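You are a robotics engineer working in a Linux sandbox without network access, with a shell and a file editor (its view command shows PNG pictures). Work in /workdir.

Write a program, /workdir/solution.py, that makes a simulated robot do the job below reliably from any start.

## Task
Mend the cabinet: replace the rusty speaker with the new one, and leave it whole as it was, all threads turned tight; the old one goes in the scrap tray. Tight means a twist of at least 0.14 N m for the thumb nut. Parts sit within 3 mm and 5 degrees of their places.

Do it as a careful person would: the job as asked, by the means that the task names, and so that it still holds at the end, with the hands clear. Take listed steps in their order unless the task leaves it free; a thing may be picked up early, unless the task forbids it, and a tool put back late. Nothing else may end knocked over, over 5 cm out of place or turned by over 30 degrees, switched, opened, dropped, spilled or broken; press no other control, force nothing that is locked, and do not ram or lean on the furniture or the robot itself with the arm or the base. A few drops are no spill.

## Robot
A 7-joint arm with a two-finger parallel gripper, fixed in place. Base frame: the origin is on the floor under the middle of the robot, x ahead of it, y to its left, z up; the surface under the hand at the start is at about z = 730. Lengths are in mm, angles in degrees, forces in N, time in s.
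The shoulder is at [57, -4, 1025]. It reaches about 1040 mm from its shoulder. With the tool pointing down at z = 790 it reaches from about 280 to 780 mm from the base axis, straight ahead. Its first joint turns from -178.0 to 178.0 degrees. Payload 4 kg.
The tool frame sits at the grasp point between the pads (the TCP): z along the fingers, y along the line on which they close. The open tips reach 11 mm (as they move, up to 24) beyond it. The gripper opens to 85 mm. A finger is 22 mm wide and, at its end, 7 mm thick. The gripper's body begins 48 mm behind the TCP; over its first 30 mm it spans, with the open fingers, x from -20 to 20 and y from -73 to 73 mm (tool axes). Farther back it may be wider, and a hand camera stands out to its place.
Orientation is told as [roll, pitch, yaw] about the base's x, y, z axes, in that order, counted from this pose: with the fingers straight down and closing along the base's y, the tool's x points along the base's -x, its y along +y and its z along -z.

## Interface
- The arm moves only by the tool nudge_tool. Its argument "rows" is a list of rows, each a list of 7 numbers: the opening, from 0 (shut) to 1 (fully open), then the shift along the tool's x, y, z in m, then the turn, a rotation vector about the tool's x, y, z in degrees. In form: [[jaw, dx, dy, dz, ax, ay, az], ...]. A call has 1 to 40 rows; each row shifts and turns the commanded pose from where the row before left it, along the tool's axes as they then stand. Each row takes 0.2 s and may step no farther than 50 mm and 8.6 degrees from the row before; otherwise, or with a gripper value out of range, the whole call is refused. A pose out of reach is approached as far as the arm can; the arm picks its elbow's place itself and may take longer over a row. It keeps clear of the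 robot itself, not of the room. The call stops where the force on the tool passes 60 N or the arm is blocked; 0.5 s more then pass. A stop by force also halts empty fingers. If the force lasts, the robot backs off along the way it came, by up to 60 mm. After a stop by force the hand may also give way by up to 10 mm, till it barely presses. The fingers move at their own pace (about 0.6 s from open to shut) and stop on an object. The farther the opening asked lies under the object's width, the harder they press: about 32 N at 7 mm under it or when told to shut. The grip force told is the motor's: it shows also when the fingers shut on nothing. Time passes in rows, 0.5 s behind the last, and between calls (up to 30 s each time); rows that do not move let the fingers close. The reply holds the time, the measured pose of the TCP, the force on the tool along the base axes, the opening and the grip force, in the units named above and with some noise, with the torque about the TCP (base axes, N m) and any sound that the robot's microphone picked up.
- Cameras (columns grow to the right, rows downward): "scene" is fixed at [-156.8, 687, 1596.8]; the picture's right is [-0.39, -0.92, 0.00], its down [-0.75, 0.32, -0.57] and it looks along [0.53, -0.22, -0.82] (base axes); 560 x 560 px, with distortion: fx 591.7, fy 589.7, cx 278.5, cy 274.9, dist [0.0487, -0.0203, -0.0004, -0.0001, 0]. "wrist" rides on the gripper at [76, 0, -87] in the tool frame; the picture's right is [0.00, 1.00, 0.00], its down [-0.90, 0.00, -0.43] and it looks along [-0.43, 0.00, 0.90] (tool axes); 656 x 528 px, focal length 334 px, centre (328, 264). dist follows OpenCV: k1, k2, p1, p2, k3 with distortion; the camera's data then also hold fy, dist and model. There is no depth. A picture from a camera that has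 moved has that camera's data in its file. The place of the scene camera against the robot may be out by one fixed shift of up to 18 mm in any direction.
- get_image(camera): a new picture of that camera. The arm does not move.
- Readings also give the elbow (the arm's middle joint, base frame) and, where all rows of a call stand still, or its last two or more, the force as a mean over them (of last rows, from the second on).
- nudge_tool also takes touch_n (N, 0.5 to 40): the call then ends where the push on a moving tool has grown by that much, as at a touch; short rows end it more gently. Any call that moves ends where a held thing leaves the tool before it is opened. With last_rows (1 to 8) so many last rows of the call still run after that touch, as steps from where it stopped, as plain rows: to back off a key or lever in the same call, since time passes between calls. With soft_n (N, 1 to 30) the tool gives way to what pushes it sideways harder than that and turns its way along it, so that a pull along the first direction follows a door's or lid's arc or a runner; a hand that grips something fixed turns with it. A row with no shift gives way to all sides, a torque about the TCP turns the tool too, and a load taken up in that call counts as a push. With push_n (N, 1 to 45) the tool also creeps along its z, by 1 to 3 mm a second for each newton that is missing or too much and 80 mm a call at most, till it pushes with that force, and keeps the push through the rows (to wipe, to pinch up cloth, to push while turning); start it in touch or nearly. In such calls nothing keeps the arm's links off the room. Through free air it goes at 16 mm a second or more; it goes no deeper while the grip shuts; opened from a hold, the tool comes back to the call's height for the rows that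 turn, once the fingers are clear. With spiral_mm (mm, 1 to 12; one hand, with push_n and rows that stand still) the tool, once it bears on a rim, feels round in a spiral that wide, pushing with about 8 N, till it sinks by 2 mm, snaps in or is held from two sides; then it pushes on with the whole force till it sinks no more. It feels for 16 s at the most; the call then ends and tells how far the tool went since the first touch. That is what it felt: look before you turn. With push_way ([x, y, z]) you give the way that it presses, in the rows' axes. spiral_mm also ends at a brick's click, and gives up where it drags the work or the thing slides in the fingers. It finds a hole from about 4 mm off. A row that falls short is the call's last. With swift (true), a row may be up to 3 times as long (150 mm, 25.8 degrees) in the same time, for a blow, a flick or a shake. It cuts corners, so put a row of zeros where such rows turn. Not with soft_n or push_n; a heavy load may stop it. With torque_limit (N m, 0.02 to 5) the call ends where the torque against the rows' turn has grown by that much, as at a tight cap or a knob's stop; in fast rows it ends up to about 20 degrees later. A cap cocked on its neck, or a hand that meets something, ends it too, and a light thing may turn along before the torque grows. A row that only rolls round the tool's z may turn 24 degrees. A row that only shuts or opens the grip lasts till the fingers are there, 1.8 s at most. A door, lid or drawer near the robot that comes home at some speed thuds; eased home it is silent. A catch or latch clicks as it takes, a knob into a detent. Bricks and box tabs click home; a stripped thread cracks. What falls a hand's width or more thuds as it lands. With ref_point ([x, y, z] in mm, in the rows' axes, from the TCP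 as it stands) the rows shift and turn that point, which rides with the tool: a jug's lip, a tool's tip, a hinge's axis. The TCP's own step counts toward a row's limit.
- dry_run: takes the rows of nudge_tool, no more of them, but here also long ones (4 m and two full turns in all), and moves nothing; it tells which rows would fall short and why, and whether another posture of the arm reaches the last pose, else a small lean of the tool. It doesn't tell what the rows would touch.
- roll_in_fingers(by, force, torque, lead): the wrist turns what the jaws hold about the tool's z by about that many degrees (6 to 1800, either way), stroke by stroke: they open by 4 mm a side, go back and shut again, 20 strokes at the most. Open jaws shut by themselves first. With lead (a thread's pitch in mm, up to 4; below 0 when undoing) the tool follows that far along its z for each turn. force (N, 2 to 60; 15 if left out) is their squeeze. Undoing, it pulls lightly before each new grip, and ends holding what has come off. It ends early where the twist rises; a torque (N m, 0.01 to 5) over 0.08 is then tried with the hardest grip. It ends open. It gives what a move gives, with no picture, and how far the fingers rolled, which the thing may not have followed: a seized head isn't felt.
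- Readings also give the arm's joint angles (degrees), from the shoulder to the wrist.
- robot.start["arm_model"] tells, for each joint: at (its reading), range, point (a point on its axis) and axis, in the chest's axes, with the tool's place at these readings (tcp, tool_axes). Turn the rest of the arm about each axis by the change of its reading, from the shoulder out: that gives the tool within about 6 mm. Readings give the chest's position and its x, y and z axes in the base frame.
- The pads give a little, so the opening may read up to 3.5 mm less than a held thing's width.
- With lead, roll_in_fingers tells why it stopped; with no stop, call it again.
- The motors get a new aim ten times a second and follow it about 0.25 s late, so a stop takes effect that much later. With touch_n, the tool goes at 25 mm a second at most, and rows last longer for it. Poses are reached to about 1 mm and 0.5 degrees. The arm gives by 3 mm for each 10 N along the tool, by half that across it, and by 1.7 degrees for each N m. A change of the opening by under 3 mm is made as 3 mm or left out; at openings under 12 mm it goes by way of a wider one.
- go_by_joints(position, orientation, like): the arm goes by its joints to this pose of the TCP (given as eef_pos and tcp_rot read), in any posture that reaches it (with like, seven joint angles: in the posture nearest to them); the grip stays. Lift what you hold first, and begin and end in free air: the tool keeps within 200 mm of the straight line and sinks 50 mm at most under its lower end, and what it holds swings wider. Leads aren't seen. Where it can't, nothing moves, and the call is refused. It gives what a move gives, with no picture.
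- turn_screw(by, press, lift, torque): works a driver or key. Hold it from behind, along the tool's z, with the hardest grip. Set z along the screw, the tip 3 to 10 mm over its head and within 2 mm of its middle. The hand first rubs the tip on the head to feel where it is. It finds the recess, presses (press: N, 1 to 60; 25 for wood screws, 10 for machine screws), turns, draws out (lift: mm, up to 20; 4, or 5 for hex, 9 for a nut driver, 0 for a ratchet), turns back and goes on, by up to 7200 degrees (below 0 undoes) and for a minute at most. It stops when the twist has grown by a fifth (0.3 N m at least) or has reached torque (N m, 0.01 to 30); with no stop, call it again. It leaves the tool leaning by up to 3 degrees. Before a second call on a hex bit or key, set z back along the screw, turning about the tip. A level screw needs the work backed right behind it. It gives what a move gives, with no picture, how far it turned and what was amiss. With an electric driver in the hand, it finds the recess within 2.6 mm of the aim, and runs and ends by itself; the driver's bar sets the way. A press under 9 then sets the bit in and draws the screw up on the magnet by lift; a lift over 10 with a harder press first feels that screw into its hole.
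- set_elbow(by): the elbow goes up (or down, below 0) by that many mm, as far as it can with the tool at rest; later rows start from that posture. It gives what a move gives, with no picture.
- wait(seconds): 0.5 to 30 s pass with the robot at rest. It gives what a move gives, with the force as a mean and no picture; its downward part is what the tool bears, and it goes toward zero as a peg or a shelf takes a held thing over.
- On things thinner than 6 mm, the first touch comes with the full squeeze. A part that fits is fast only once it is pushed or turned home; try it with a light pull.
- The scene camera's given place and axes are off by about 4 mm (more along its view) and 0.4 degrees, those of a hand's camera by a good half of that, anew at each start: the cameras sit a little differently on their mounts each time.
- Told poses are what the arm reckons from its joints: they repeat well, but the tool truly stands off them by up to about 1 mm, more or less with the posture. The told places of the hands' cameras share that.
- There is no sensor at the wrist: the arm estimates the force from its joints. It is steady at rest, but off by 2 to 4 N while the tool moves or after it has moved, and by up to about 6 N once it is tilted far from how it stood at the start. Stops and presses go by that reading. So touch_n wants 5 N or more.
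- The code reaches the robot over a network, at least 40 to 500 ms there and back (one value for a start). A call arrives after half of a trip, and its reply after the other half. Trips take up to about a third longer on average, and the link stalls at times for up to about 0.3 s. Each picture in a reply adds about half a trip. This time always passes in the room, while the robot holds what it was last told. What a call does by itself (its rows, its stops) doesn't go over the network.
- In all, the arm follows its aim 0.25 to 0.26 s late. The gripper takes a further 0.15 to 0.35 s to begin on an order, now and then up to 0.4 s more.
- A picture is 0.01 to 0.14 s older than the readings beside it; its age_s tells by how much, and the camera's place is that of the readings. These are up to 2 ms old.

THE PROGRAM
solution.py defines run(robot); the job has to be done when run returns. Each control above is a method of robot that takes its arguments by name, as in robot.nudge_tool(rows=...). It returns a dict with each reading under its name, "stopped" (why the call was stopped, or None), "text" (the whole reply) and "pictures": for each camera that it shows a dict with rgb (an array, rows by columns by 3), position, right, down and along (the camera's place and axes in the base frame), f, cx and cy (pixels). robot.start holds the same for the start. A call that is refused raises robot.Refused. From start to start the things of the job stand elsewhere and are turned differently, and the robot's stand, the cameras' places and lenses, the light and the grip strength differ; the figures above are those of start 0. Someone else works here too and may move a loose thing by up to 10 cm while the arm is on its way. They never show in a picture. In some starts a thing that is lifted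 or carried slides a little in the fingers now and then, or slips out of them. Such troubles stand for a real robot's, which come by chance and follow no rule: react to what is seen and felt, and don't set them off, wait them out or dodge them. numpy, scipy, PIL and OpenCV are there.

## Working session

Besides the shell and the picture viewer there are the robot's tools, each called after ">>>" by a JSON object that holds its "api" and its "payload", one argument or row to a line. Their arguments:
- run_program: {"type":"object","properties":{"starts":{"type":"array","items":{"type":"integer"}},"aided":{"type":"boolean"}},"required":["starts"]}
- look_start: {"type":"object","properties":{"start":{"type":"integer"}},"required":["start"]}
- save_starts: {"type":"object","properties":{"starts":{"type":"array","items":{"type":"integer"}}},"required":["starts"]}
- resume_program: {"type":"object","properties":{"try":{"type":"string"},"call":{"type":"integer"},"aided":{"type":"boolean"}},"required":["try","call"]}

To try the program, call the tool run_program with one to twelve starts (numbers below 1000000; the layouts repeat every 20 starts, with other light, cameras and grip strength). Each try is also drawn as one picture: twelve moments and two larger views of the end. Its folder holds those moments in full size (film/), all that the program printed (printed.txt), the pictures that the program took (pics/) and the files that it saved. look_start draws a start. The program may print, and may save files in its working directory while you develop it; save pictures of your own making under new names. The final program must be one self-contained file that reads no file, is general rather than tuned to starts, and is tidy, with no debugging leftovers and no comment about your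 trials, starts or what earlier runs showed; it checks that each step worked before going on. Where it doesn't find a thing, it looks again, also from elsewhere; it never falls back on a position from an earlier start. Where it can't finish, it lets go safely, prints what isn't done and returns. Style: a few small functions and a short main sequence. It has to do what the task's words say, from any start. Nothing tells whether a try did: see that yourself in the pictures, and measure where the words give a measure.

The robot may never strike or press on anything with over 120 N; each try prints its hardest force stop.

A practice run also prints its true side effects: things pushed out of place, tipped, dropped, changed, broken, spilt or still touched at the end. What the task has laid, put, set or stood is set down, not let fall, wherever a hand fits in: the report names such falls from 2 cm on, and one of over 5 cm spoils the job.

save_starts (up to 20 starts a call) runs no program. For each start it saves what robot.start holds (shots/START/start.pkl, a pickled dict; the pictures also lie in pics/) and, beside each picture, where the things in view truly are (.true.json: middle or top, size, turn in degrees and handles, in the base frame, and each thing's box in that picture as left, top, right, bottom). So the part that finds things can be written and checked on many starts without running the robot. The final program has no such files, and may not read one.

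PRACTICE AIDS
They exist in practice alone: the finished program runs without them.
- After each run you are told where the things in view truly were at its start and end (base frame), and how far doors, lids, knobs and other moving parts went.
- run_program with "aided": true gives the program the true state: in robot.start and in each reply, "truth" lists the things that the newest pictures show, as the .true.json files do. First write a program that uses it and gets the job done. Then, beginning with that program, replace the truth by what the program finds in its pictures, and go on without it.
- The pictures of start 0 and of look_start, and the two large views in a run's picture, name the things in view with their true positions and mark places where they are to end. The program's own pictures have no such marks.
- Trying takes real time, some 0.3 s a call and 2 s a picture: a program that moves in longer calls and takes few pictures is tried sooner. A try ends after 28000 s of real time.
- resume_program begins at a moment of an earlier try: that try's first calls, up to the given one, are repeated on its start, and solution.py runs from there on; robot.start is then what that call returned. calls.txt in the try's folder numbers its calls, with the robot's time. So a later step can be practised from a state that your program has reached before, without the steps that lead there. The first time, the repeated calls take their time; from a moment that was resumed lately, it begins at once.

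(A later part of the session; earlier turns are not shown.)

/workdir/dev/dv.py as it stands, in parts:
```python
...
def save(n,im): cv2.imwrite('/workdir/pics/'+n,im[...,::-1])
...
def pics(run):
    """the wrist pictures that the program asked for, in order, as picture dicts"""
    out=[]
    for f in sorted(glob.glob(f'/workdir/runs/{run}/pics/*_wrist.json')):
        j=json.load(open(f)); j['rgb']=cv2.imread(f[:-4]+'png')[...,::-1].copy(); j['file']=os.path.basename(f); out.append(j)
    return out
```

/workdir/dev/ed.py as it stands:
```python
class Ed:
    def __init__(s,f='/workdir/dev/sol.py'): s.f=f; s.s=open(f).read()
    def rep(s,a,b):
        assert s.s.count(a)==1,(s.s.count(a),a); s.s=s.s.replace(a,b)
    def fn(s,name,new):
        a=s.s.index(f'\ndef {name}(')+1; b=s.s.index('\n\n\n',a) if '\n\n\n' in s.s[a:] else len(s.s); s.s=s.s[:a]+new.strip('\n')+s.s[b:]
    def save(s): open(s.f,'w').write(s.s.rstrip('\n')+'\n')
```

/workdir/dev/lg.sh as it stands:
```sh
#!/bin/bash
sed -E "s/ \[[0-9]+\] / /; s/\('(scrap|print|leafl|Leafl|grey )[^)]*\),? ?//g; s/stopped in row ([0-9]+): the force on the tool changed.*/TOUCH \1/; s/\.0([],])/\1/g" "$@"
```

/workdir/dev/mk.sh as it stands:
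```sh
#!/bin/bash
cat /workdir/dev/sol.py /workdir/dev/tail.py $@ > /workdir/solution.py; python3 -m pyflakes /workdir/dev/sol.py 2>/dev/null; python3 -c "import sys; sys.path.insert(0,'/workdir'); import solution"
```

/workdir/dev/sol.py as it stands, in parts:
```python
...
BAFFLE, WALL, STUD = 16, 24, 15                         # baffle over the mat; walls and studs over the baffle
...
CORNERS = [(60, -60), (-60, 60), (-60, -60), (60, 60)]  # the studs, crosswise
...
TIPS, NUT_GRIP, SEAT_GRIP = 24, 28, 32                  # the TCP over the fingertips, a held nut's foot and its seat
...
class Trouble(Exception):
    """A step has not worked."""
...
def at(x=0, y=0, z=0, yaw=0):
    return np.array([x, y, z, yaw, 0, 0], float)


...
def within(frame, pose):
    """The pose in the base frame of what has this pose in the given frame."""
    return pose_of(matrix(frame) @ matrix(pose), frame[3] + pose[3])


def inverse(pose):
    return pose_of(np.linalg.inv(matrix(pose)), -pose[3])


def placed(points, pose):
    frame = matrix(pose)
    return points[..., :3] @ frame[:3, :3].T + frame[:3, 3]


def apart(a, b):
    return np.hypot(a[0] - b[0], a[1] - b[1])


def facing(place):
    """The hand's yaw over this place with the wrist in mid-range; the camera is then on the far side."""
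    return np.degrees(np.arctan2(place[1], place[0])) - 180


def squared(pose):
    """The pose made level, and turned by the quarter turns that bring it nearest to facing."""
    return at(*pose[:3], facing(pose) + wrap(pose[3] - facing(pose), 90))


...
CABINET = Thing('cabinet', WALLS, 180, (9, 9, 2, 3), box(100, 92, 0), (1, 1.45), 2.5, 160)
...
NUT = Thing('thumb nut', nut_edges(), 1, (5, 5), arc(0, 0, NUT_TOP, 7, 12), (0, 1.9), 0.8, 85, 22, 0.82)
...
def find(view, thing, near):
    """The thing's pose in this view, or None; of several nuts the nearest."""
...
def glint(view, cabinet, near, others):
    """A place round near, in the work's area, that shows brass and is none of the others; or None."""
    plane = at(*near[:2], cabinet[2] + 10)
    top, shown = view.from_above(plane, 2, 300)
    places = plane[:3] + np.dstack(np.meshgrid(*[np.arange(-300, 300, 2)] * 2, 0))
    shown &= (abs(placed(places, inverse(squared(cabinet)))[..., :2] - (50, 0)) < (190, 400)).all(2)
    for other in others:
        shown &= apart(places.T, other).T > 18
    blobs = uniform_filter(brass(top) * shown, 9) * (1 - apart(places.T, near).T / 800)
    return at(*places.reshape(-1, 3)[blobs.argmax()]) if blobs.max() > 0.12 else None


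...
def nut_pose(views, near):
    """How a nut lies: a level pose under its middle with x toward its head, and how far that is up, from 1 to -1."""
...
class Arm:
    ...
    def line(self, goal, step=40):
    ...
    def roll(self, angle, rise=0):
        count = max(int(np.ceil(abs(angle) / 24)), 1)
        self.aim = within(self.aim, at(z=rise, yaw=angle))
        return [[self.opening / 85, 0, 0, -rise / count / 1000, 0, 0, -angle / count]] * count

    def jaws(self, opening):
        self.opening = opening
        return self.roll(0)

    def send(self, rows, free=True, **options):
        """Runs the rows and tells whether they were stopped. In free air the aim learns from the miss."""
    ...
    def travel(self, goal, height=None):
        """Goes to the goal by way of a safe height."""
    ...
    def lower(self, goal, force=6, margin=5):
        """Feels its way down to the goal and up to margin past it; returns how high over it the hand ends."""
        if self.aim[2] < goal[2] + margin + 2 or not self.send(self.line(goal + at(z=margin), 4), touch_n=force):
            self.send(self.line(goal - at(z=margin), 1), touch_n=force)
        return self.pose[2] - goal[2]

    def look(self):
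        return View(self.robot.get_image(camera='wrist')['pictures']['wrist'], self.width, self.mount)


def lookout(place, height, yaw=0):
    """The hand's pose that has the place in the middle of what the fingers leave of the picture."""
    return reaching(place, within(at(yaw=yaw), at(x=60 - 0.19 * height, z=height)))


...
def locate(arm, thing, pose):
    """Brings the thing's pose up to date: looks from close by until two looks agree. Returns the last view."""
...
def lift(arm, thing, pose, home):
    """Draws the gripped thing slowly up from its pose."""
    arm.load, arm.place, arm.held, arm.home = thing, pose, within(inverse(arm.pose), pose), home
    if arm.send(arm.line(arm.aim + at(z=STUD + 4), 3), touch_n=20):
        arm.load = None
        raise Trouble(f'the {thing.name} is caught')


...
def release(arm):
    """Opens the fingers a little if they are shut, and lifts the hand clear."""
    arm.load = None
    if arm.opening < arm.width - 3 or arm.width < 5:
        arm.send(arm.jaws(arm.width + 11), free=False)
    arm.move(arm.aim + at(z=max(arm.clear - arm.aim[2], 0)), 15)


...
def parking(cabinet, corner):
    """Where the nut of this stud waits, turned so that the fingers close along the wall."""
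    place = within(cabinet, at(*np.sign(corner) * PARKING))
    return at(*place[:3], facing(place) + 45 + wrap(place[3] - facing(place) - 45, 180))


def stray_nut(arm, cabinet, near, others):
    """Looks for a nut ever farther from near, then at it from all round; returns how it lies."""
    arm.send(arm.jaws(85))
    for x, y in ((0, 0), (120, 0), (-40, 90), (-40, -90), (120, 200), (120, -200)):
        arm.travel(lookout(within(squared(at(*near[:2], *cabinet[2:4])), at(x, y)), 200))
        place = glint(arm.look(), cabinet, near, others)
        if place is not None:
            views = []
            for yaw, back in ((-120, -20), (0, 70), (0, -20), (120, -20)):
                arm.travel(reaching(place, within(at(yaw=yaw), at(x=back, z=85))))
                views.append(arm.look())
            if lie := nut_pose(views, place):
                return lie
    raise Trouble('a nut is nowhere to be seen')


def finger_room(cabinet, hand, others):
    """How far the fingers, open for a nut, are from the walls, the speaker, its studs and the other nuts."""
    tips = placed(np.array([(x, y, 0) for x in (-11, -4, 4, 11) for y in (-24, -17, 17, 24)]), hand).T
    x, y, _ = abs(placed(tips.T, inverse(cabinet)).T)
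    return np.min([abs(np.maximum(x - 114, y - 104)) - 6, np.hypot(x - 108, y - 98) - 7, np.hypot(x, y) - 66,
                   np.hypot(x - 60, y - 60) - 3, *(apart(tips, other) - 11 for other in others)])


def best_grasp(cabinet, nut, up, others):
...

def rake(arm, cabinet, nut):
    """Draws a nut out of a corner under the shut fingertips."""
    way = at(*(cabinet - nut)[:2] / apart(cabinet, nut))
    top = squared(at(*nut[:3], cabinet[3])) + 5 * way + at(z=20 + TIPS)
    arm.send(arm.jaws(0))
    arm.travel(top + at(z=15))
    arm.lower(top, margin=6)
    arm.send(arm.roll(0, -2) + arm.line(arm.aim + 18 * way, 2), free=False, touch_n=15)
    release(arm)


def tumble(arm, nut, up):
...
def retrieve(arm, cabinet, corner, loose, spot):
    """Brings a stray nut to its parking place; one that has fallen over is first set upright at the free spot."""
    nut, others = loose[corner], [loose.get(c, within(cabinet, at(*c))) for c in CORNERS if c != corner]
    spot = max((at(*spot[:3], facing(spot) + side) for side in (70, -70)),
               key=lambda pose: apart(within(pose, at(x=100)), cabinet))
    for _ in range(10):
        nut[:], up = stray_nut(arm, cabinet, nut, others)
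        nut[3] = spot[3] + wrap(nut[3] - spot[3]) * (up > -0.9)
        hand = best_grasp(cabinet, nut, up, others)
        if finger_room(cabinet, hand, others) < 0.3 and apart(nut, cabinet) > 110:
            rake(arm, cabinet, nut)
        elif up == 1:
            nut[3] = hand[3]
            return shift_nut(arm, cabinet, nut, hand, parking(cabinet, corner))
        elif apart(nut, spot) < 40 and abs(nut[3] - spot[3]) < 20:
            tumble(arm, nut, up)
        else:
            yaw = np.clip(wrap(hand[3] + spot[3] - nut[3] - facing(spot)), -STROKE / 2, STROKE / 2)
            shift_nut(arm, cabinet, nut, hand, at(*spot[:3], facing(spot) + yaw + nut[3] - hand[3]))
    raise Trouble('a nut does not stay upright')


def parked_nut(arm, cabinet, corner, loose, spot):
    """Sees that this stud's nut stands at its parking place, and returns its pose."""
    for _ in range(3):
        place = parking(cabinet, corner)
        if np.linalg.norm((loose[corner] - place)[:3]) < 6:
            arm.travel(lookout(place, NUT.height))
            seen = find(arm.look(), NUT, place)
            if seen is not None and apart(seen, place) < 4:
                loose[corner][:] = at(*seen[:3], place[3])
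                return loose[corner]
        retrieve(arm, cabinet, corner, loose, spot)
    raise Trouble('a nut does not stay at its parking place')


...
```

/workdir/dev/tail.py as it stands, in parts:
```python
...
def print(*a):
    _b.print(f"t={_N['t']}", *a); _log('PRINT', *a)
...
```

```bash
cd /workdir && dev/lg.sh runs/016_start3/dbg.txt | awk '/DROP 1/{f=1} f' | grep -v "stray_nut/travel" | head -24 | cut -c1-330; cat dev/dv.py; cat dev/mont.py
```

```text
DROP 1 [579.   512.01 777.8  -45.17   0.     0.  ]
STEP parked_nut after call 273
#274 t=563.6 _run/parked_nut/retrieve/stray_nut n=1 p=[577.3, 511.1, 834.2] r=[0.3, 0.1, -45.3] F=[0.6, 0.3, 1.4] Mz=-0.07 w=85.3 g=0.1 j=[45, 81, -58, 1, 58, 98, 89]
#278 PIC39 _run/parked_nut/retrieve/stray_nut/look [('new s', [198, 619, 768], -125, 0), ('thumb', [364, 519, 768], -45, 0), ('thumb', [449, 604, 768], -45, 0), ('thumb', [449, 434, 768], -45, 0), ('thumb', [578, 513, 764], 66, 0), ('rusty', [449, 519, 784], -45, 0), ('speak', [449, 519, 759], -45, 0)]
   glint [578.68 512.11 764.8    0.     0.     0.  ]
#281 PIC40 _run/parked_nut/retrieve/stray_nut/look [('new s', [198, 619, 768], -125, 0), ('thumb', [364, 519, 768], -45, 0), ('thumb', [449, 604, 768], -45, 0), ('thumb', [449, 434, 768], -45, 0), ('thumb', [578, 513, 764], 66, 0), ('rusty', [449, 519, 784], -45, 0), ('speak', [449, 519, 759], -45, 0)]
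#284 PIC41 _run/parked_nut/retrieve/stray_nut/look [('new s', [198, 619, 768], -125, 0), ('thumb', [364, 519, 768], -45, 0), ('thumb', [449, 604, 768], -45, 0), ('thumb', [449, 434, 768], -45, 0), ('thumb', [578, 513, 764], 66, 0), ('rusty', [449, 519, 784], -45, 0), ('speak', [449, 519, 759], -45, 0)]
#287 PIC42 _run/parked_nut/retrieve/stray_nut/look [('new s', [198, 619, 768], -125, 0), ('thumb', [364, 519, 768], -45, 0), ('thumb', [449, 604, 768], -45, 0), ('thumb', [449, 434, 768], -45, 0), ('thumb', [578, 513, 764], 66, 0), ('rusty', [449, 519, 784], -45, 0), ('speak', [449, 519, 759], -45, 0)]
#290 PIC43 _run/parked_nut/retrieve/stray_nut/look [('new s', [198, 619, 768], -125, 0), ('thumb', [364, 519, 768], -45, 0), ('thumb', [449, 604, 768], -45, 0), ('thumb', [449, 434, 768], -45, 0), ('thumb', [578, 513, 764], 66, 0), ('rusty', [449, 519, 784], -45, 0), ('speak', [449, 519, 759], -45, 0)]
   body [579.38 512.35 774.09] [ 0.02  0.17 -0.98] 0.39175993292685224 1.1s
   fit nut_pose 48 [579.37 512.94 754.83   0.     0.     0.  ] d [-0.01  0.59 -1.77  0.    0.    0.  ] share 0.93 
   grasp [579.37 512.94 754.83   0.     0.     0.  ] 1 [ 579.37  512.94  782.83 -175.      0.      0.  ] room -4.4037995895032225
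#291 t=591.7 _run/parked_nut/retrieve/rake n=1 p=[557.8, 516.6, 849.4] r=[1.7, -1.1, -18.6] F=[-0.7, 0.1, 1] Mz=-0.17 w=0.0 g=34.7 j=[38, 76, -65, 23, 62, 92, 103]
#292 t=596.3 _run/parked_nut/retrieve/rake/travel n=17 p=[573.6, 511.8, 848.7] r=[-0.1, 0.4, -135] F=[-0.2, 0.6, 1.3] Mz=-0.25 w=0.0 g=34.9 j=[45, 80, -62, 2, 62, 99, -1]
#293 t=597.2 _run/parked_nut/retrieve/rake/travel n=1 p=[574.7, 513.4, 816.3] r=[0.1, 0, -135.4] F=[1.4, 1.1, 1.4] Mz=-0.2 w=0.0 g=34.5 j=[44, 82, -62, 5, 61, 96, -3]
#294 t=598.6 _run/parked_nut/retrieve/rake/lower n=3 p=[574.4, 513, 804.8] r=[0, -0.1, -135.4] F=[-0.9, 1.7, 0.8] Mz=-0.08 w=0.0 g=34.1 j=[42, 82, -62, 8, 61, 94, -5]
#295 t=602.0 _run/parked_nut/retrieve/rake/lower n=12 p=[574.6, 513.2, 797.5] r=[0, -0.1, -134.9] F=[-0.3, 0.5, 2] Mz=-0.08 w=0.0 g=33.1 j=[42, 82, -61, 10, 61, 93, -5] TOUCH 12
#296 t=604.7 _run/parked_nut/retrieve/rake n=10 p=[557.5, 516.2, 798.3] r=[0, 0.3, -134.9] F=[0.7, 0.6, 4.2] Mz=-0.16 w=0.0 g=34.1 j=[38, 80, -61, 22, 60, 89, -12]
#297 t=606.5 _run/parked_nut/retrieve/rake/release n=1 p=[557.4, 515.9, 798.3] r=[0, 0.3, -134.9] F=[-0.1, 0.4, -0.4] Mz=-0.14 w=10.9 g=0.2 j=[38, 80, -61, 22, 60, 89, -12]
#298 t=608.0 _run/parked_nut/retrieve/rake/release n=4 p=[556.6, 515.4, 848.9] r=[0, -0.2, -134.8] F=[0.3, 0.3, -0.4] Mz=-0.14 w=10.9 g=0.0 j=[41, 77, -60, 14, 58, 96, -8]
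#299 t=609.8 _run/parked_nut/retrieve/stray_nut n=1 p=[556.7, 515.1, 848.6] r=[0, -0.2, -134.9] F=[0.1, 0.4, -0.2] Mz=-0.13 w=85.3 g=0.1 j=[41, 77, -60, 14, 58, 96, -8]
#302 PIC44 _run/parked_nut/retrieve/stray_nut/look [('new s', [198, 619, 768], -125, 0), ('thumb', [364, 519, 768], -45, 0), ('thumb', [449, 604, 768], -45, 0), ('thumb', [449, 434, 768], -45, 0), ('thumb', [572, 512, 764], 66, 0), ('rusty', [449, 519, 784], -45, 0), ('speak', [449, 519, 759], -45, 0)]
   glint [575.37 508.94 764.8    0.     0.     0.  ]
#305 PIC45 _run/parked_nut/retrieve/stray_nut/look [('new s', [198, 619, 768], -125, 0), ('thumb', [364, 519, 768], -45, 0), ('thumb', [449, 604, 768], -45, 0), ('thumb', [449, 434, 768], -45, 0), ('thumb', [572, 512, 764], 66, 0), ('rusty', [449, 519, 784], -45, 0), ('speak', [449, 519, 759], -45, 0)]
import numpy as np, cv2, pickle, glob
def load(i): return pickle.load(open(glob.glob(f'/workdir/runs/00[67]_start{i}/log.pkl')[0],'rb'))
def th(e,n): return [t for t in e['truth'] if t['name']==n and 'centre' in t]
def top(pic,c,z,half,ppm,yaw=0):
    g=(np.arange(int(2*half*ppm))+.5)/ppm-half; X,Y=np.meshgrid(g,-g); a=np.radians(yaw)
    P=np.stack([c[0]+X*np.cos(a)-Y*np.sin(a),c[1]+X*np.sin(a)+Y*np.cos(a),np.full_like(X,z)],-1)-pic['position']
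    d=P@pic['along']; u=P@pic['right']/d*pic['f']+pic['cx']; v=P@pic['down']/d*pic['f']+pic['cy']
    return cv2.remap(pic['rgb'],u.astype('f4'),v.astype('f4'),cv2.INTER_CUBIC)
def save(n,im): cv2.imwrite('/workdir/pics/'+n,im[...,::-1])
import json, re, os
def pics(run):
    """the wrist pictures that the program asked for, in order, as picture dicts"""
    out=[]
    for f in sorted(glob.glob(f'/workdir/runs/{run}/pics/*_wrist.json')):
        j=json.load(open(f)); j['rgb']=cv2.imread(f[:-4]+'png')[...,::-1].copy(); j['file']=os.path.basename(f); out.append(j)
    return out
import sys
from PIL import Image, ImageDraw
out=sys.argv[1]; cols=int(sys.argv[2]); sc=float(sys.argv[3]); fs=sys.argv[4:]
ims=[Image.open(f).convert('RGB') for f in fs]
w=int(max(i.width for i in ims)*sc); h=int(max(i.height for i in ims)*sc)
M=Image.new('RGB',(w*cols,h*((len(ims)+cols-1)//cols)))
for k,(i,f) in enumerate(zip(ims,fs)):
    i=i.resize((int(i.width*sc),int(i.height*sc)),Image.LANCZOS); ImageDraw.Draw(i).text((3,3),f[-34:],fill=(0,255,0))
    M.paste(i,(k%cols*w,k//cols*h))
M.save(out)
```

```bash
cd /workdir && for s in 8 3; do echo == $s; dev/lg.sh runs/016_start$s/dbg.txt | awk '/DROP 1/{f=1} f' | grep  "grasp\|take/lower\|PRINT\|rake n=1[0-9]" | head -14 | cut -c1-200; done; python3 - <<'E'
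import sys; sys.path.insert(0,'/workdir/dev')
from dv import *
for run,k in (('016_start8',-2),('016_start3',-2)):
    p=pics(run); print(len(p), p[k]['file'])
    save(run+'_last.png', np.hstack([p[k]['rgb'],p[k-1]['rgb']]))
E
python3 dev/mont.py pics/m.png 1 0.9 pics/016_start8_last.png pics/016_start3_last.png
```

```text
== 8
   grasp [355.63 418.75 754.81   0.     0.     0.  ] 1 [355.63 418.75 782.81 -45.     0.     0.  ] room -4.352244438929915
#313 t=569.0 _run/parked_nut/retrieve/rake n=10 p=[379.4, 416.5, 798.1] r=[0.2, -0.2, -135] F=[-2.5, -3, 6.6] Mz=0.03 w=0.0 g=26.6 j=[24, 59, -56, 87, 53, 63, -47]
   grasp [360.72 421.43 754.75   0.     0.     0.  ] 1 [ 360.72  421.43  782.75 -135.      0.      0.  ] room -2.70206128262123
#337 t=608.9 _run/parked_nut/retrieve/rake n=10 p=[383.4, 418.8, 798.5] r=[0.1, -0.2, -135] F=[-3, -2.3, 7] Mz=-0.01 w=0.0 g=27.9 j=[24, 59, -55, 86, 52, 63, -46]
   grasp [364.72 423.31 754.7    0.     0.     0.  ] 1 [364.72 423.31 782.7  -45.     0.     0.  ] room -1.8417656998607592
#361 t=648.0 _run/parked_nut/retrieve/rake n=10 p=[388.8, 420.4, 796.8] r=[0.2, -0.1, -135.5] F=[-0.5, -2.2, 4.8] Mz=0.01 w=0.0 g=29.2 j=[24, 59, -55, 85, 52, 63, -45]
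   grasp [368.26 428.11 754.75   0.     0.     0.  ] 1 [ 371.32  425.54  782.75 -220.      0.      0.  ] room 3.6911087745318127
#383 t=684.1 _run/parked_nut/retrieve/shift_nut/take/lower n=8 p=[371.2, 426.6, 795.7] r=[0, 0.1, 139.9] F=[0.6, -1.4, 1.4] Mz=0.1 w=34.3 g=0.0 j=[34, 51, -36, 87, 35, 53, -121] TOUCH 7
PRINT Trying again: the fingers did not get round the thumb nut.
   grasp [368.26 428.22 754.67   0.     0.     0.  ] 1 [ 371.32  425.65  782.67 -220.      0.      0.  ] room 3.6925266361128557
#404 t=720.3 _run/parked_nut/retrieve/shift_nut/take/lower n=8 p=[371.2, 425.4, 795.8] r=[0.2, 0, 140] F=[-0.6, -1.4, 2.4] Mz=0.09 w=34.3 g=0.3 j=[33, 52, -36, 87, 35, 54, -121] TOUCH 7
PRINT Trying again: the fingers did not get round the thumb nut.
   grasp [368.44 428.08 754.59   0.     0.     0.  ] 1 [ 371.5   425.51  782.59 -220.      0.      0.  ] room 3.7983080412137724
#425 t=756.7 _run/parked_nut/retrieve/shift_nut/take/lower n=8 p=[372.2, 426.1, 795.7] r=[0.2, 0, 140.3] F=[0.7, -1.2, 2.3] Mz=0.17 w=34.0 g=1.0 j=[33, 52, -37, 87, 36, 54, -121] TOUCH 7
== 3
   grasp [579.37 512.94 754.83   0.     0.     0.  ] 1 [ 579.37  512.94  782.83 -175.      0.      0.  ] room -4.4037995895032225
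#296 t=604.7 _run/parked_nut/retrieve/rake n=10 p=[557.5, 516.2, 798.3] r=[0, 0.3, -134.9] F=[0.7, 0.6, 4.2] Mz=-0.16 w=0.0 g=34.1 j=[38, 80, -61, 22, 60, 89, -12]
   grasp [573.88 511.69 754.76   0.     0.     0.  ] 1 [ 573.88  511.69  782.76 -225.      0.      0.  ] room -3.37164613958646
#320 t=650.4 _run/parked_nut/retrieve/rake n=10 p=[552.1, 514.3, 798.4] r=[0, 0.2, -135.3] F=[0.4, 0.7, 5] Mz=-0.04 w=0.0 g=34.3 j=[37, 80, -66, 26, 64, 89, -15]
   grasp [568.14 510.38 754.68   0.     0.     0.  ] 1 [ 564.16  510.72  782.68 -185.      0.      0.  ] room -2.521156184581514
#344 t=695.1 _run/parked_nut/retrieve/rake n=11 p=[548.6, 512.3, 797.5] r=[0.4, 0.5, -135.2] F=[3.2, 1.2, 8] Mz=-0.17 w=0.0 g=34.5 j=[36, 80, -69, 29, 67, 89, -18]
   grasp [554.88 512.31 755.01   0.     0.     0.  ] 1 [ 554.88  512.31  783.01 -225.      0.      0.  ] room 4.345945613090635
#366 t=736.1 _run/parked_nut/retrieve/shift_nut/take/lower n=8 p=[555.5, 513.3, 795.9] r=[-0.2, -0.1, 134.9] F=[0.3, 1.5, 1.5] Mz=-0.05 w=34.3 g=0.0 j=[37, 80, -67, 24, 65, 90, -104] TOUCH 8
PRINT Trying again: the fingers did not get round the thumb nut.
   grasp [554.88 512.08 754.54   0.     0.     0.  ] 1 [ 554.88  512.08  782.54 -225.      0.      0.  ] room 4.506229621723492
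#387 t=778.0 _run/parked_nut/retrieve/shift_nut/take/lower n=8 p=[554.6, 511.9, 795.7] r=[0.1, 0.1, 135.2] F=[-0.5, 0.6, 2.3] Mz=-0.12 w=34.3 g=0.1 j=[37, 81, -70, 24, 69, 90, -104] TOUCH 7
PRINT Trying again: the fingers did not get round the thumb nut.
   grasp [554.91 512.37 755.04   0.     0.     0.  ] 1 [ 554.91  512.37  783.04 -225.      0.      0.  ] room 4.277582474264818
#408 t=819.2 _run/parked_nut/retrieve/shift_nut/take/lower n=8 p=[554.9, 512.4, 795.5] r=[-0.2, 0.1, 135.1] F=[-0.4, 0.7, 0.6] Mz=-0.29 w=34.1 g=0.6 j=[36, 81, -74, 25, 72, 91, -105] TOUCH 8
89 534_wrist.json
84 518_wrist.json
```

View /workdir/pics/m.png

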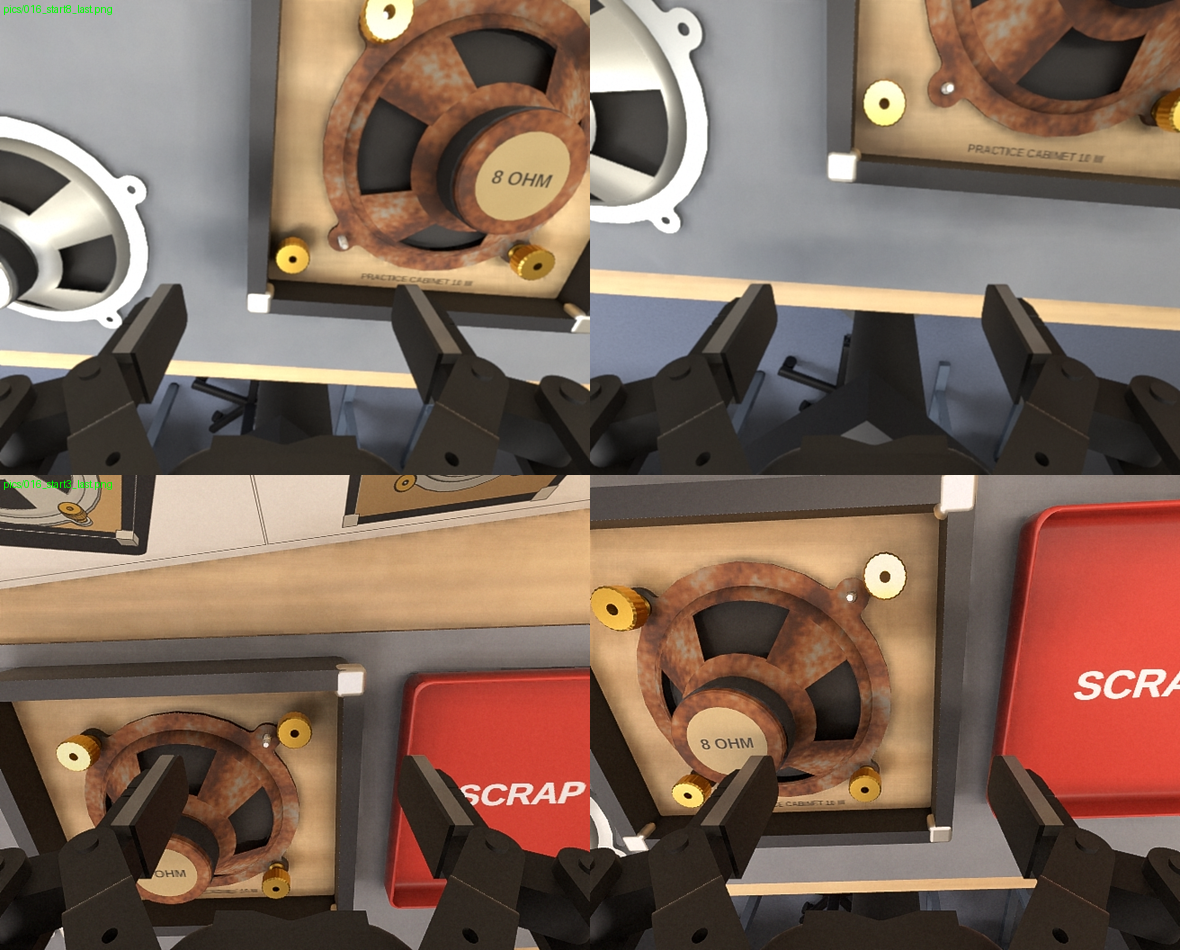

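```bash
cd /workdir && python3 - <<'E'
import sys; sys.path.insert(0,'/workdir/dev')
from dv import *
p=pics('016_start8')[-2]
out=[]
cam=np.array([76,0,-87.]); R=np.array([[0,1,0],[-.9,0,-.43],[-.43,0,.9]]); R/=np.linalg.norm(R,axis=1)[:,None]
for x in (11,):
    ppm=8
    Y,Z=np.meshgrid(np.arange(30*ppm,90*ppm)/ppm,np.arange(-50*ppm,20*ppm)/ppm)
    P=np.stack([np.full_like(Y,x),Y,Z],-1)-cam
    L=P@R.T
    u=L[...,0]/L[...,2]*p['f']+p['cx']; v=L[...,1]/L[...,2]*p['f']+p['cy']
    im=cv2.remap(p['rgb'],u.astype('f4'),v.astype('f4'),cv2.INTER_CUBIC)
    im=(255*(im/255.)**0.55).astype('u1')
    for g in range(30,90,10): cv2.line(im,((g-30)*ppm,0),((g-30)*ppm,im.shape[0]),(0,255,0),1); cv2.putText(im,str(g),((g-30)*ppm+2,12),0,.4,(255,255,0))
    for g in range(-50,20,10): cv2.line(im,(0,(g+50)*ppm),(im.shape[1],(g+50)*ppm),(0,255,0),1); cv2.putText(im,str(g),(2,(g+50)*ppm+24),0,.4,(255,255,0))
    out.append(im)
save('finger.png',np.hstack(out))
E
```

```text
(no output)
```

View /workdir/pics/finger.png

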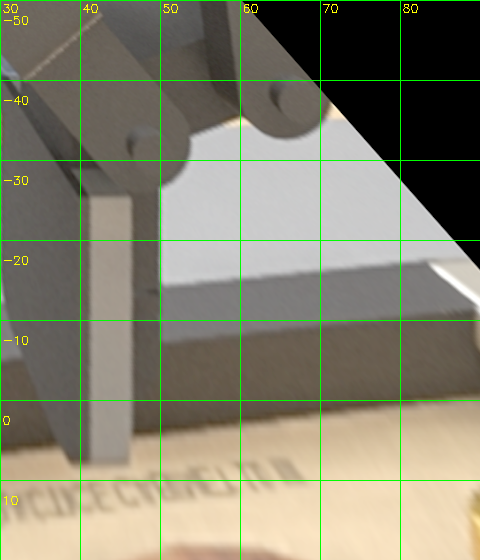

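```bash
cd /workdir && for r in 013_start12 013_start17 016_start19; do echo == $r; dev/lg.sh runs/$r/dbg.txt | grep -A2 "/take n=1 .* g=[2-9][0-9]" | grep -v "^--" | sed -E 's/ r=\[[^]]*\]//; s/ j=\[[^]]*\]//' | cut -c1-150 | head -21; done
```

```text
== 013_start12
#224 t=639.1 scrap/take_speaker/take n=1 p=[520.1, 378.3, 815.9] F=[1.8, -0.6, -0.6] Mz=0.07 w=55.9 g=40.2
#225 t=641.5 scrap n=7 p=[520.5, 378.2, 833.8] F=[0.3, -0.8, -6.8] Mz=-0.04 w=55.9 g=41.0
#226 t=642.6 scrap/set_down/carry/travel n=1 p=[520, 378, 849.2] F=[0.1, -1.4, -6.3] Mz=0.09 w=55.9 g=40.5
#260 t=703.2 fit_new/take_speaker/take n=1 p=[320.3, 520.7, 801.1] F=[-1.2, -1.4, 1.6] Mz=0.17 w=55.9 g=41.3
#261 t=704.6 fit_new/thread_on/carry/travel n=2 p=[320.4, 519.1, 850.8] F=[0.5, -1.9, -6.1] Mz=-0.08 w=55.9 g=40.5
#262 t=707.8 fit_new/thread_on/carry/travel n=9 p=[532.4, 364.8, 851.6] F=[1.1, -0.6, -5.6] Mz=0.1 w=55.9 g=40.6
#291 t=753.4 refit_nut/take n=1 p=[439.5, 245.3, 770.4] F=[1.4, -0.5, -0.5] Mz=0.14 w=21.2 g=40.9
#292 t=754.9 refit_nut/thread_on/carry/travel n=2 p=[439.2, 245.3, 821.4] F=[0.3, -2.2, -1.6] Mz=0.02 w=21.2 g=40.2
#293 t=756.2 refit_nut/thread_on/carry/travel n=2 p=[508.2, 280.2, 820.1] F=[0, -2.3, -2.3] Mz=-0.04 w=21.2 g=41.1
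#353 t=899.1 refit_nut/take n=1 p=[354.6, 330.4, 770.7] F=[1, -2.3, -0.3] Mz=0.05 w=21.9 g=40.6
#354 t=900.5 refit_nut/thread_on/carry/travel n=2 p=[354.1, 329.6, 821] F=[0.7, -2.5, -0.6] Mz=-0.09 w=21.9 g=40.8
#355 t=902.6 refit_nut/thread_on/carry/travel n=5 p=[507.9, 450.2, 820.7] F=[0.6, -2.7, -0.4] Mz=-0.11 w=21.9 g=40.7
#410 t=1044.1 refit_nut/take n=1 p=[389.2, 295.1, 770.5] F=[0.2, -1.3, -1.6] Mz=0.0 w=21.9 g=40.6
#411 t=1045.5 refit_nut/thread_on/carry/travel n=2 p=[389.6, 294.5, 821] F=[0.6, -1, -1.4] Mz=-0.1 w=21.9 g=41.0
#412 t=1047.0 refit_nut/thread_on/carry/travel n=2 p=[422.5, 365.2, 820.9] F=[-0.7, -1.8, -1.7] Mz=-0.02 w=21.9 g=40.9
#465 t=1183.1 refit_nut/take n=1 p=[476.1, 209.6, 770.6] F=[0, -0.9, -0.4] Mz=0.02 w=21.6 g=40.5
#466 t=1184.5 refit_nut/thread_on/carry/travel n=2 p=[475.7, 209.5, 821.4] F=[-0.6, -1.2, -2.3] Mz=-0.06 w=21.6 g=40.2
#467 t=1187.2 refit_nut/thread_on/carry/travel n=5 p=[594.6, 365.6, 821.3] F=[-0.1, -0.8, -0.9] Mz=0.02 w=21.6 g=40.2
#494 t=1228.5 refit_nut/take n=1 p=[476.4, 209, 770.8] F=[1.3, -0.9, 1.2] Mz=0.01 w=21.6 g=40.3
#495 t=1229.8 refit_nut/thread_on/carry/travel n=2 p=[476, 208.9, 821.3] F=[0.3, -2, -2] Mz=-0.03 w=21.6 g=40.4
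#496 t=1231.8 refit_nut/thread_on/carry/travel n=5 p=[594.4, 365.1, 820.8] F=[-0.1, -2, -1.3] Mz=0.06 w=21.6 g=40.5
== 013_start17
#222 t=594.5 scrap/take_speaker/take n=1 p=[448.9, 516.4, 818] F=[1.8, -0.1, 2.5] Mz=-0.05 w=56.0 g=39.2
#223 t=596.6 scrap n=7 p=[448.3, 516.8, 834.6] F=[1.1, 0.7, -4.2] Mz=-0.14 w=56.0 g=39.3
#224 t=597.5 scrap/set_down/carry/travel n=1 p=[448, 516.1, 852.2] F=[0.6, 0.5, -5.9] Mz=-0.06 w=56.0 g=39.3
#259 t=650.2 fit_new/bring_near/take n=1 p=[234.7, 741.7, 800.8] F=[1.7, -0.9, 1.2] Mz=0.16 w=54.5 g=39.3
#260 t=651.5 fit_new/bring_near/set_down/carry/travel n=2 p=[232.6, 740.1, 840.9] F=[-1.7, -2.2, -4.9] Mz=-0.07 w=54.5 g=39.4
#261 t=653.0 fit_new/bring_near/set_down/carry/travel n=3 p=[239.7, 647.1, 852.7] F=[1.5, 0.7, -5.9] Mz=0.01 w=54.5 g=39.5
#283 t=681.9 fit_new/take_speaker/take n=1 p=[239.3, 648.9, 800.6] F=[-1.1, 1.8, 2.6] Mz=-0.03 w=56.0 g=39.7
#284 t=683.0 fit_new/thread_on/carry/travel n=2 p=[239.4, 648.6, 850.3] F=[-1, 0, -3.2] Mz=-0.2 w=56.0 g=39.8
#285 t=685.9 fit_new/thread_on/carry/travel n=10 p=[461.1, 503.1, 851.2] F=[0, -0.8, -3.3] Mz=-0.06 w=56.0 g=39.3
#313 t=722.1 refit_nut/take n=1 p=[366.4, 388.3, 771] F=[-2.1, -0.3, 0.8] Mz=0.05 w=22.0 g=39.8
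#314 t=723.2 refit_nut/thread_on/carry/travel n=2 p=[366.2, 388.1, 821.6] F=[0.2, 0.5, 0.1] Mz=0.0 w=22.0 g=39.9
#315 t=724.5 refit_nut/thread_on/carry/travel n=2 p=[433, 418.7, 821.3] F=[-0.8, 0, 1] Mz=-0.05 w=22.0 g=39.8
#364 t=840.3 refit_nut/take n=1 p=[281.4, 473.4, 771.3] F=[0.4, -0.7, 0.1] Mz=0.01 w=21.5 g=39.7
#365 t=841.4 refit_nut/thread_on/carry/travel n=2 p=[280.5, 473.2, 821.5] F=[0.3, -0.6, -1] Mz=-0.05 w=21.5 g=39.6
#366 t=843.2 refit_nut/thread_on/carry/travel n=5 p=[438, 589.1, 820.9] F=[-0.3, -0.8, -0.1] Mz=0.01 w=21.5 g=40.0
#401 t=957.8 refit_nut/take n=1 p=[315.7, 437.4, 770.9] F=[0, -0.2, 0.4] Mz=-0.05 w=21.5 g=39.6
#402 t=958.9 refit_nut/thread_on/carry/travel n=2 p=[316, 437, 820.8] F=[-1.1, 1.2, 0] Mz=0.03 w=21.5 g=39.9
#403 t=960.0 refit_nut/thread_on/carry/travel n=2 p=[350.4, 507.3, 821.4] F=[0.8, 0.3, -1.1] Mz=0.09 w=21.5 g=40.2
#445 t=1073.5 refit_nut/take n=1 p=[401.6, 352.8, 770.7] F=[-0.5, 1.2, 0.5] Mz=0.0 w=22.0 g=39.8
#446 t=1074.7 refit_nut/thread_on/carry/travel n=2 p=[401.8, 353.2, 821.7] F=[0.2, 1.1, -0.7] Mz=-0.09 w=22.0 g=39.6
#447 t=1076.4 refit_nut/thread_on/carry/travel n=5 p=[519.3, 501.7, 820.7] F=[-0.3, 0.2, -1.6] Mz=0.03 w=22.0 g=39.4
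== 016_start19
#95 t=191.7 _run/take n=1 p=[452, 250.7, 783.1] F=[2.5, 2.1, 0.3] Mz=-0.07 w=21.1 g=42.4
#96 t=193.7 _run/take/lift n=7 p=[452, 250.8, 801.6] F=[1.3, 0.9, -0.3] Mz=-0.18 w=21.1 g=42.8
#97 t=194.4 _run/carry/travel n=1 p=[451.8, 250.5, 804.7] F=[1.5, 0.7, -0.6] Mz=-0.12 w=21.1 g=43.5
#131 t=240.9 _run/parked_nut/retrieve/shift_nut/take n=1 p=[452.5, 250.9, 780.6] F=[1.7, 3.1, 0.4] Mz=0.02 w=22.1 g=43.1
#132 t=242.9 _run/parked_nut/retrieve/shift_nut/take/lift n=7 p=[452.1, 250.8, 799.7] F=[1.4, 1.5, -1.2] Mz=-0.04 w=22.1 g=43.3
#133 t=243.7 _run/parked_nut/retrieve/shift_nut/set_down/carry/travel n=1 p=[451.9, 250.8, 814.5] F=[0.9, 1.9, 0.5] Mz=-0.05 w=22.1 g=42.6
#162 t=292.3 _run/parked_nut/retrieve/tumble/take n=1 p=[590.8, 154, 770.8] F=[0.8, 0.2, 0.8] Mz=0.03 w=21.1 g=42.8
#163 t=294.0 _run/parked_nut/retrieve/tumble/take/lift n=7 p=[590.6, 154.3, 789.2] F=[0.9, -0.1, 0.4] Mz=-0.05 w=0.0 g=34.4 stopped in row 7: the held
PRINT Trying again: the thumb nut has slipped out of the fingers.
#194 t=339.8 _run/parked_nut/retrieve/tumble/take n=1 p=[591.7, 157.9, 770.9] F=[1.5, 1.1, 0] Mz=0.1 w=21.1 g=42.4
#195 t=341.7 _run/parked_nut/retrieve/tumble/take/lift n=7 p=[591.5, 158.1, 790] F=[2.3, -0.1, -2.1] Mz=0.08 w=21.1 g=42.7
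#196 t=347.5 _run/parked_nut/retrieve/tumble n=26 p=[590.1, 142.4, 788.9] F=[0.2, 0.7, 0.1] Mz=0.0 w=21.1 g=42.7
#223 t=391.2 _run/parked_nut/retrieve/shift_nut/take n=1 p=[593.6, 161.5, 768.6] F=[0.8, 1.1, 0.1] Mz=-0.11 w=19.2 g=43.0
#224 t=393.2 _run/parked_nut/retrieve/shift_nut/take/lift n=7 p=[593.2, 161.3, 787.6] F=[1.3, 2.1, 0.7] Mz=-0.15 w=19.2 g=42.6
#225 t=394.0 _run/parked_nut/retrieve/shift_nut/set_down/carry/travel n=1 p=[593.2, 161.7, 815.7] F=[1.9, 0.8, -0.9] Mz=-0.1 w=19.2 g=43.1
#261 t=453.6 _run/parked_nut/retrieve/tumble/take n=1 p=[587.1, 145.2, 770.2] F=[2.3, -0.1, -0.7] Mz=0.0 w=21.1 g=42.9
#262 t=455.6 _run/parked_nut/retrieve/tumble/take/lift n=7 p=[587.3, 144.4, 789.6] F=[2.3, 0.3, -0.9] Mz=0.02 w=21.1 g=43.1
#263 t=461.4 _run/parked_nut/retrieve/tumble n=26 p=[585, 138.8, 788.6] F=[1.1, 2.2, -4.3] Mz=-0.02 w=21.1 g=43.2
#294 t=509.9 _run/parked_nut/retrieve/shift_nut/take n=1 p=[591.9, 154.7, 770.4] F=[0.7, 1.2, 0] Mz=-0.14 w=21.6 g=42.7
#295 t=511.9 _run/parked_nut/retrieve/shift_nut/take/lift n=7 p=[592.1, 154.9, 789.7] F=[1.8, 2.1, 0.4] Mz=-0.11 w=21.6 g=42.6
#296 t=512.6 _run/parked_nut/retrieve/shift_nut/set_down/carry/travel n=1 p=[592.2, 154.7, 816.8] F=[0.4, 0.9, 0.4] Mz=0.01 w=21.6 g=43.1
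```

```bash
cd /workdir/dev && cp sol.py sol_v2.py && python3 - <<'E'
from ed import *
e=Ed()
e.rep("shown &= apart(places.T, other).T > 18","shown &= apart(places.T, other).T > 26")
e.rep("arm.line(arm.aim + at(z=STUD + 4), 3), touch_n=20):","arm.line(arm.aim + at(z=STUD + 4), 3), touch_n=10 if thing is NUT else 14):")
e.rep("""            if lie := nut_pose(views, place):
                return lie
""","""            lie = nut_pose(views, place)
            if lie and min(apart(lie[0], other) for other in others) > 14:
                return lie
""")
e.fn('finger_room','''def finger_room(cabinet, hand, others):
    """How far the fingers, closing on a nut, keep from the walls, the speaker, its studs and the other nuts."""
    tips = placed(np.array([(x, side * y, 0) for x in np.linspace(-11, 11, 8)
                            for y in range(11, 30, 3) for side in (-1, 1)]), hand).T
    x, y, _ = abs(placed(tips.T, inverse(cabinet)).T)
    return np.min([abs(np.maximum(x - 114, y - 104)) - 6, np.hypot(x - 108, y - 98) - 7, np.hypot(x, y) - 64,
                   np.hypot(x - 60, y - 60) - 3, *(apart(tips, other) - 11 for other in others)])
''')
e.fn('rake','''def rake(arm, cabinet, nut):
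    """Draws a nut out of a corner under the shut fingertips."""
    way = min((parking(cabinet, corner) for corner in CORNERS), key=lambda place: apart(place, nut)) - nut
    way = at(*way[:2] / np.hypot(*way[:2]))
    top = squared(at(*nut[:3], cabinet[3])) + 3 * way + at(z=20 + TIPS)
    arm.send(arm.jaws(0))
    arm.travel(top + at(z=15))
    arm.lower(top, margin=6)
    arm.send(arm.roll(0, -2) + arm.line(arm.aim + 20 * way, 2), free=False, touch_n=15)
    release(arm)
''')
e.rep("""    nut, others = loose[corner], [loose.get(c, within(cabinet, at(*c))) for c in CORNERS if c != corner]
    spot = max((at(*spot[:3], facing(spot) + side) for side in (70, -70)),
               key=lambda pose: apart(within(pose, at(x=100)), cabinet))
    for _ in range(10):
        nut[:], up = stray_nut(arm, cabinet, nut, others)
""","""    nut = loose[corner]
    spot = max((at(*spot[:3], facing(spot) + side) for side in (70, -70)),
               key=lambda pose: apart(within(pose, at(x=100)), cabinet))
    for _ in range(10):
        locate(arm, CABINET, cabinet)
        others = [parking(cabinet, c) if c in loose else within(cabinet, at(*c)) for c in CORNERS if c != corner]
        nut[:], up = stray_nut(arm, cabinet, nut, others)
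""")
e.fn('parked_nut','''def parked_nut(arm, cabinet, corner, loose, spot):
    """Sees that this stud's nut stands at its parking place, and returns its pose."""
    for _ in range(3):
        place = parking(cabinet, corner)
        arm.travel(lookout(place, NUT.height))
        seen = find(arm.look(), NUT, place)
        if seen is not None and apart(seen, place) < 4:
            loose[corner][:] = at(*seen[:3], place[3])
            return loose[corner]
        retrieve(arm, cabinet, corner, loose, spot)
    raise Trouble('a nut does not stay at its parking place')
''')
e.save()
E
./mk.sh; cd ..
```

```text
(no output)
```

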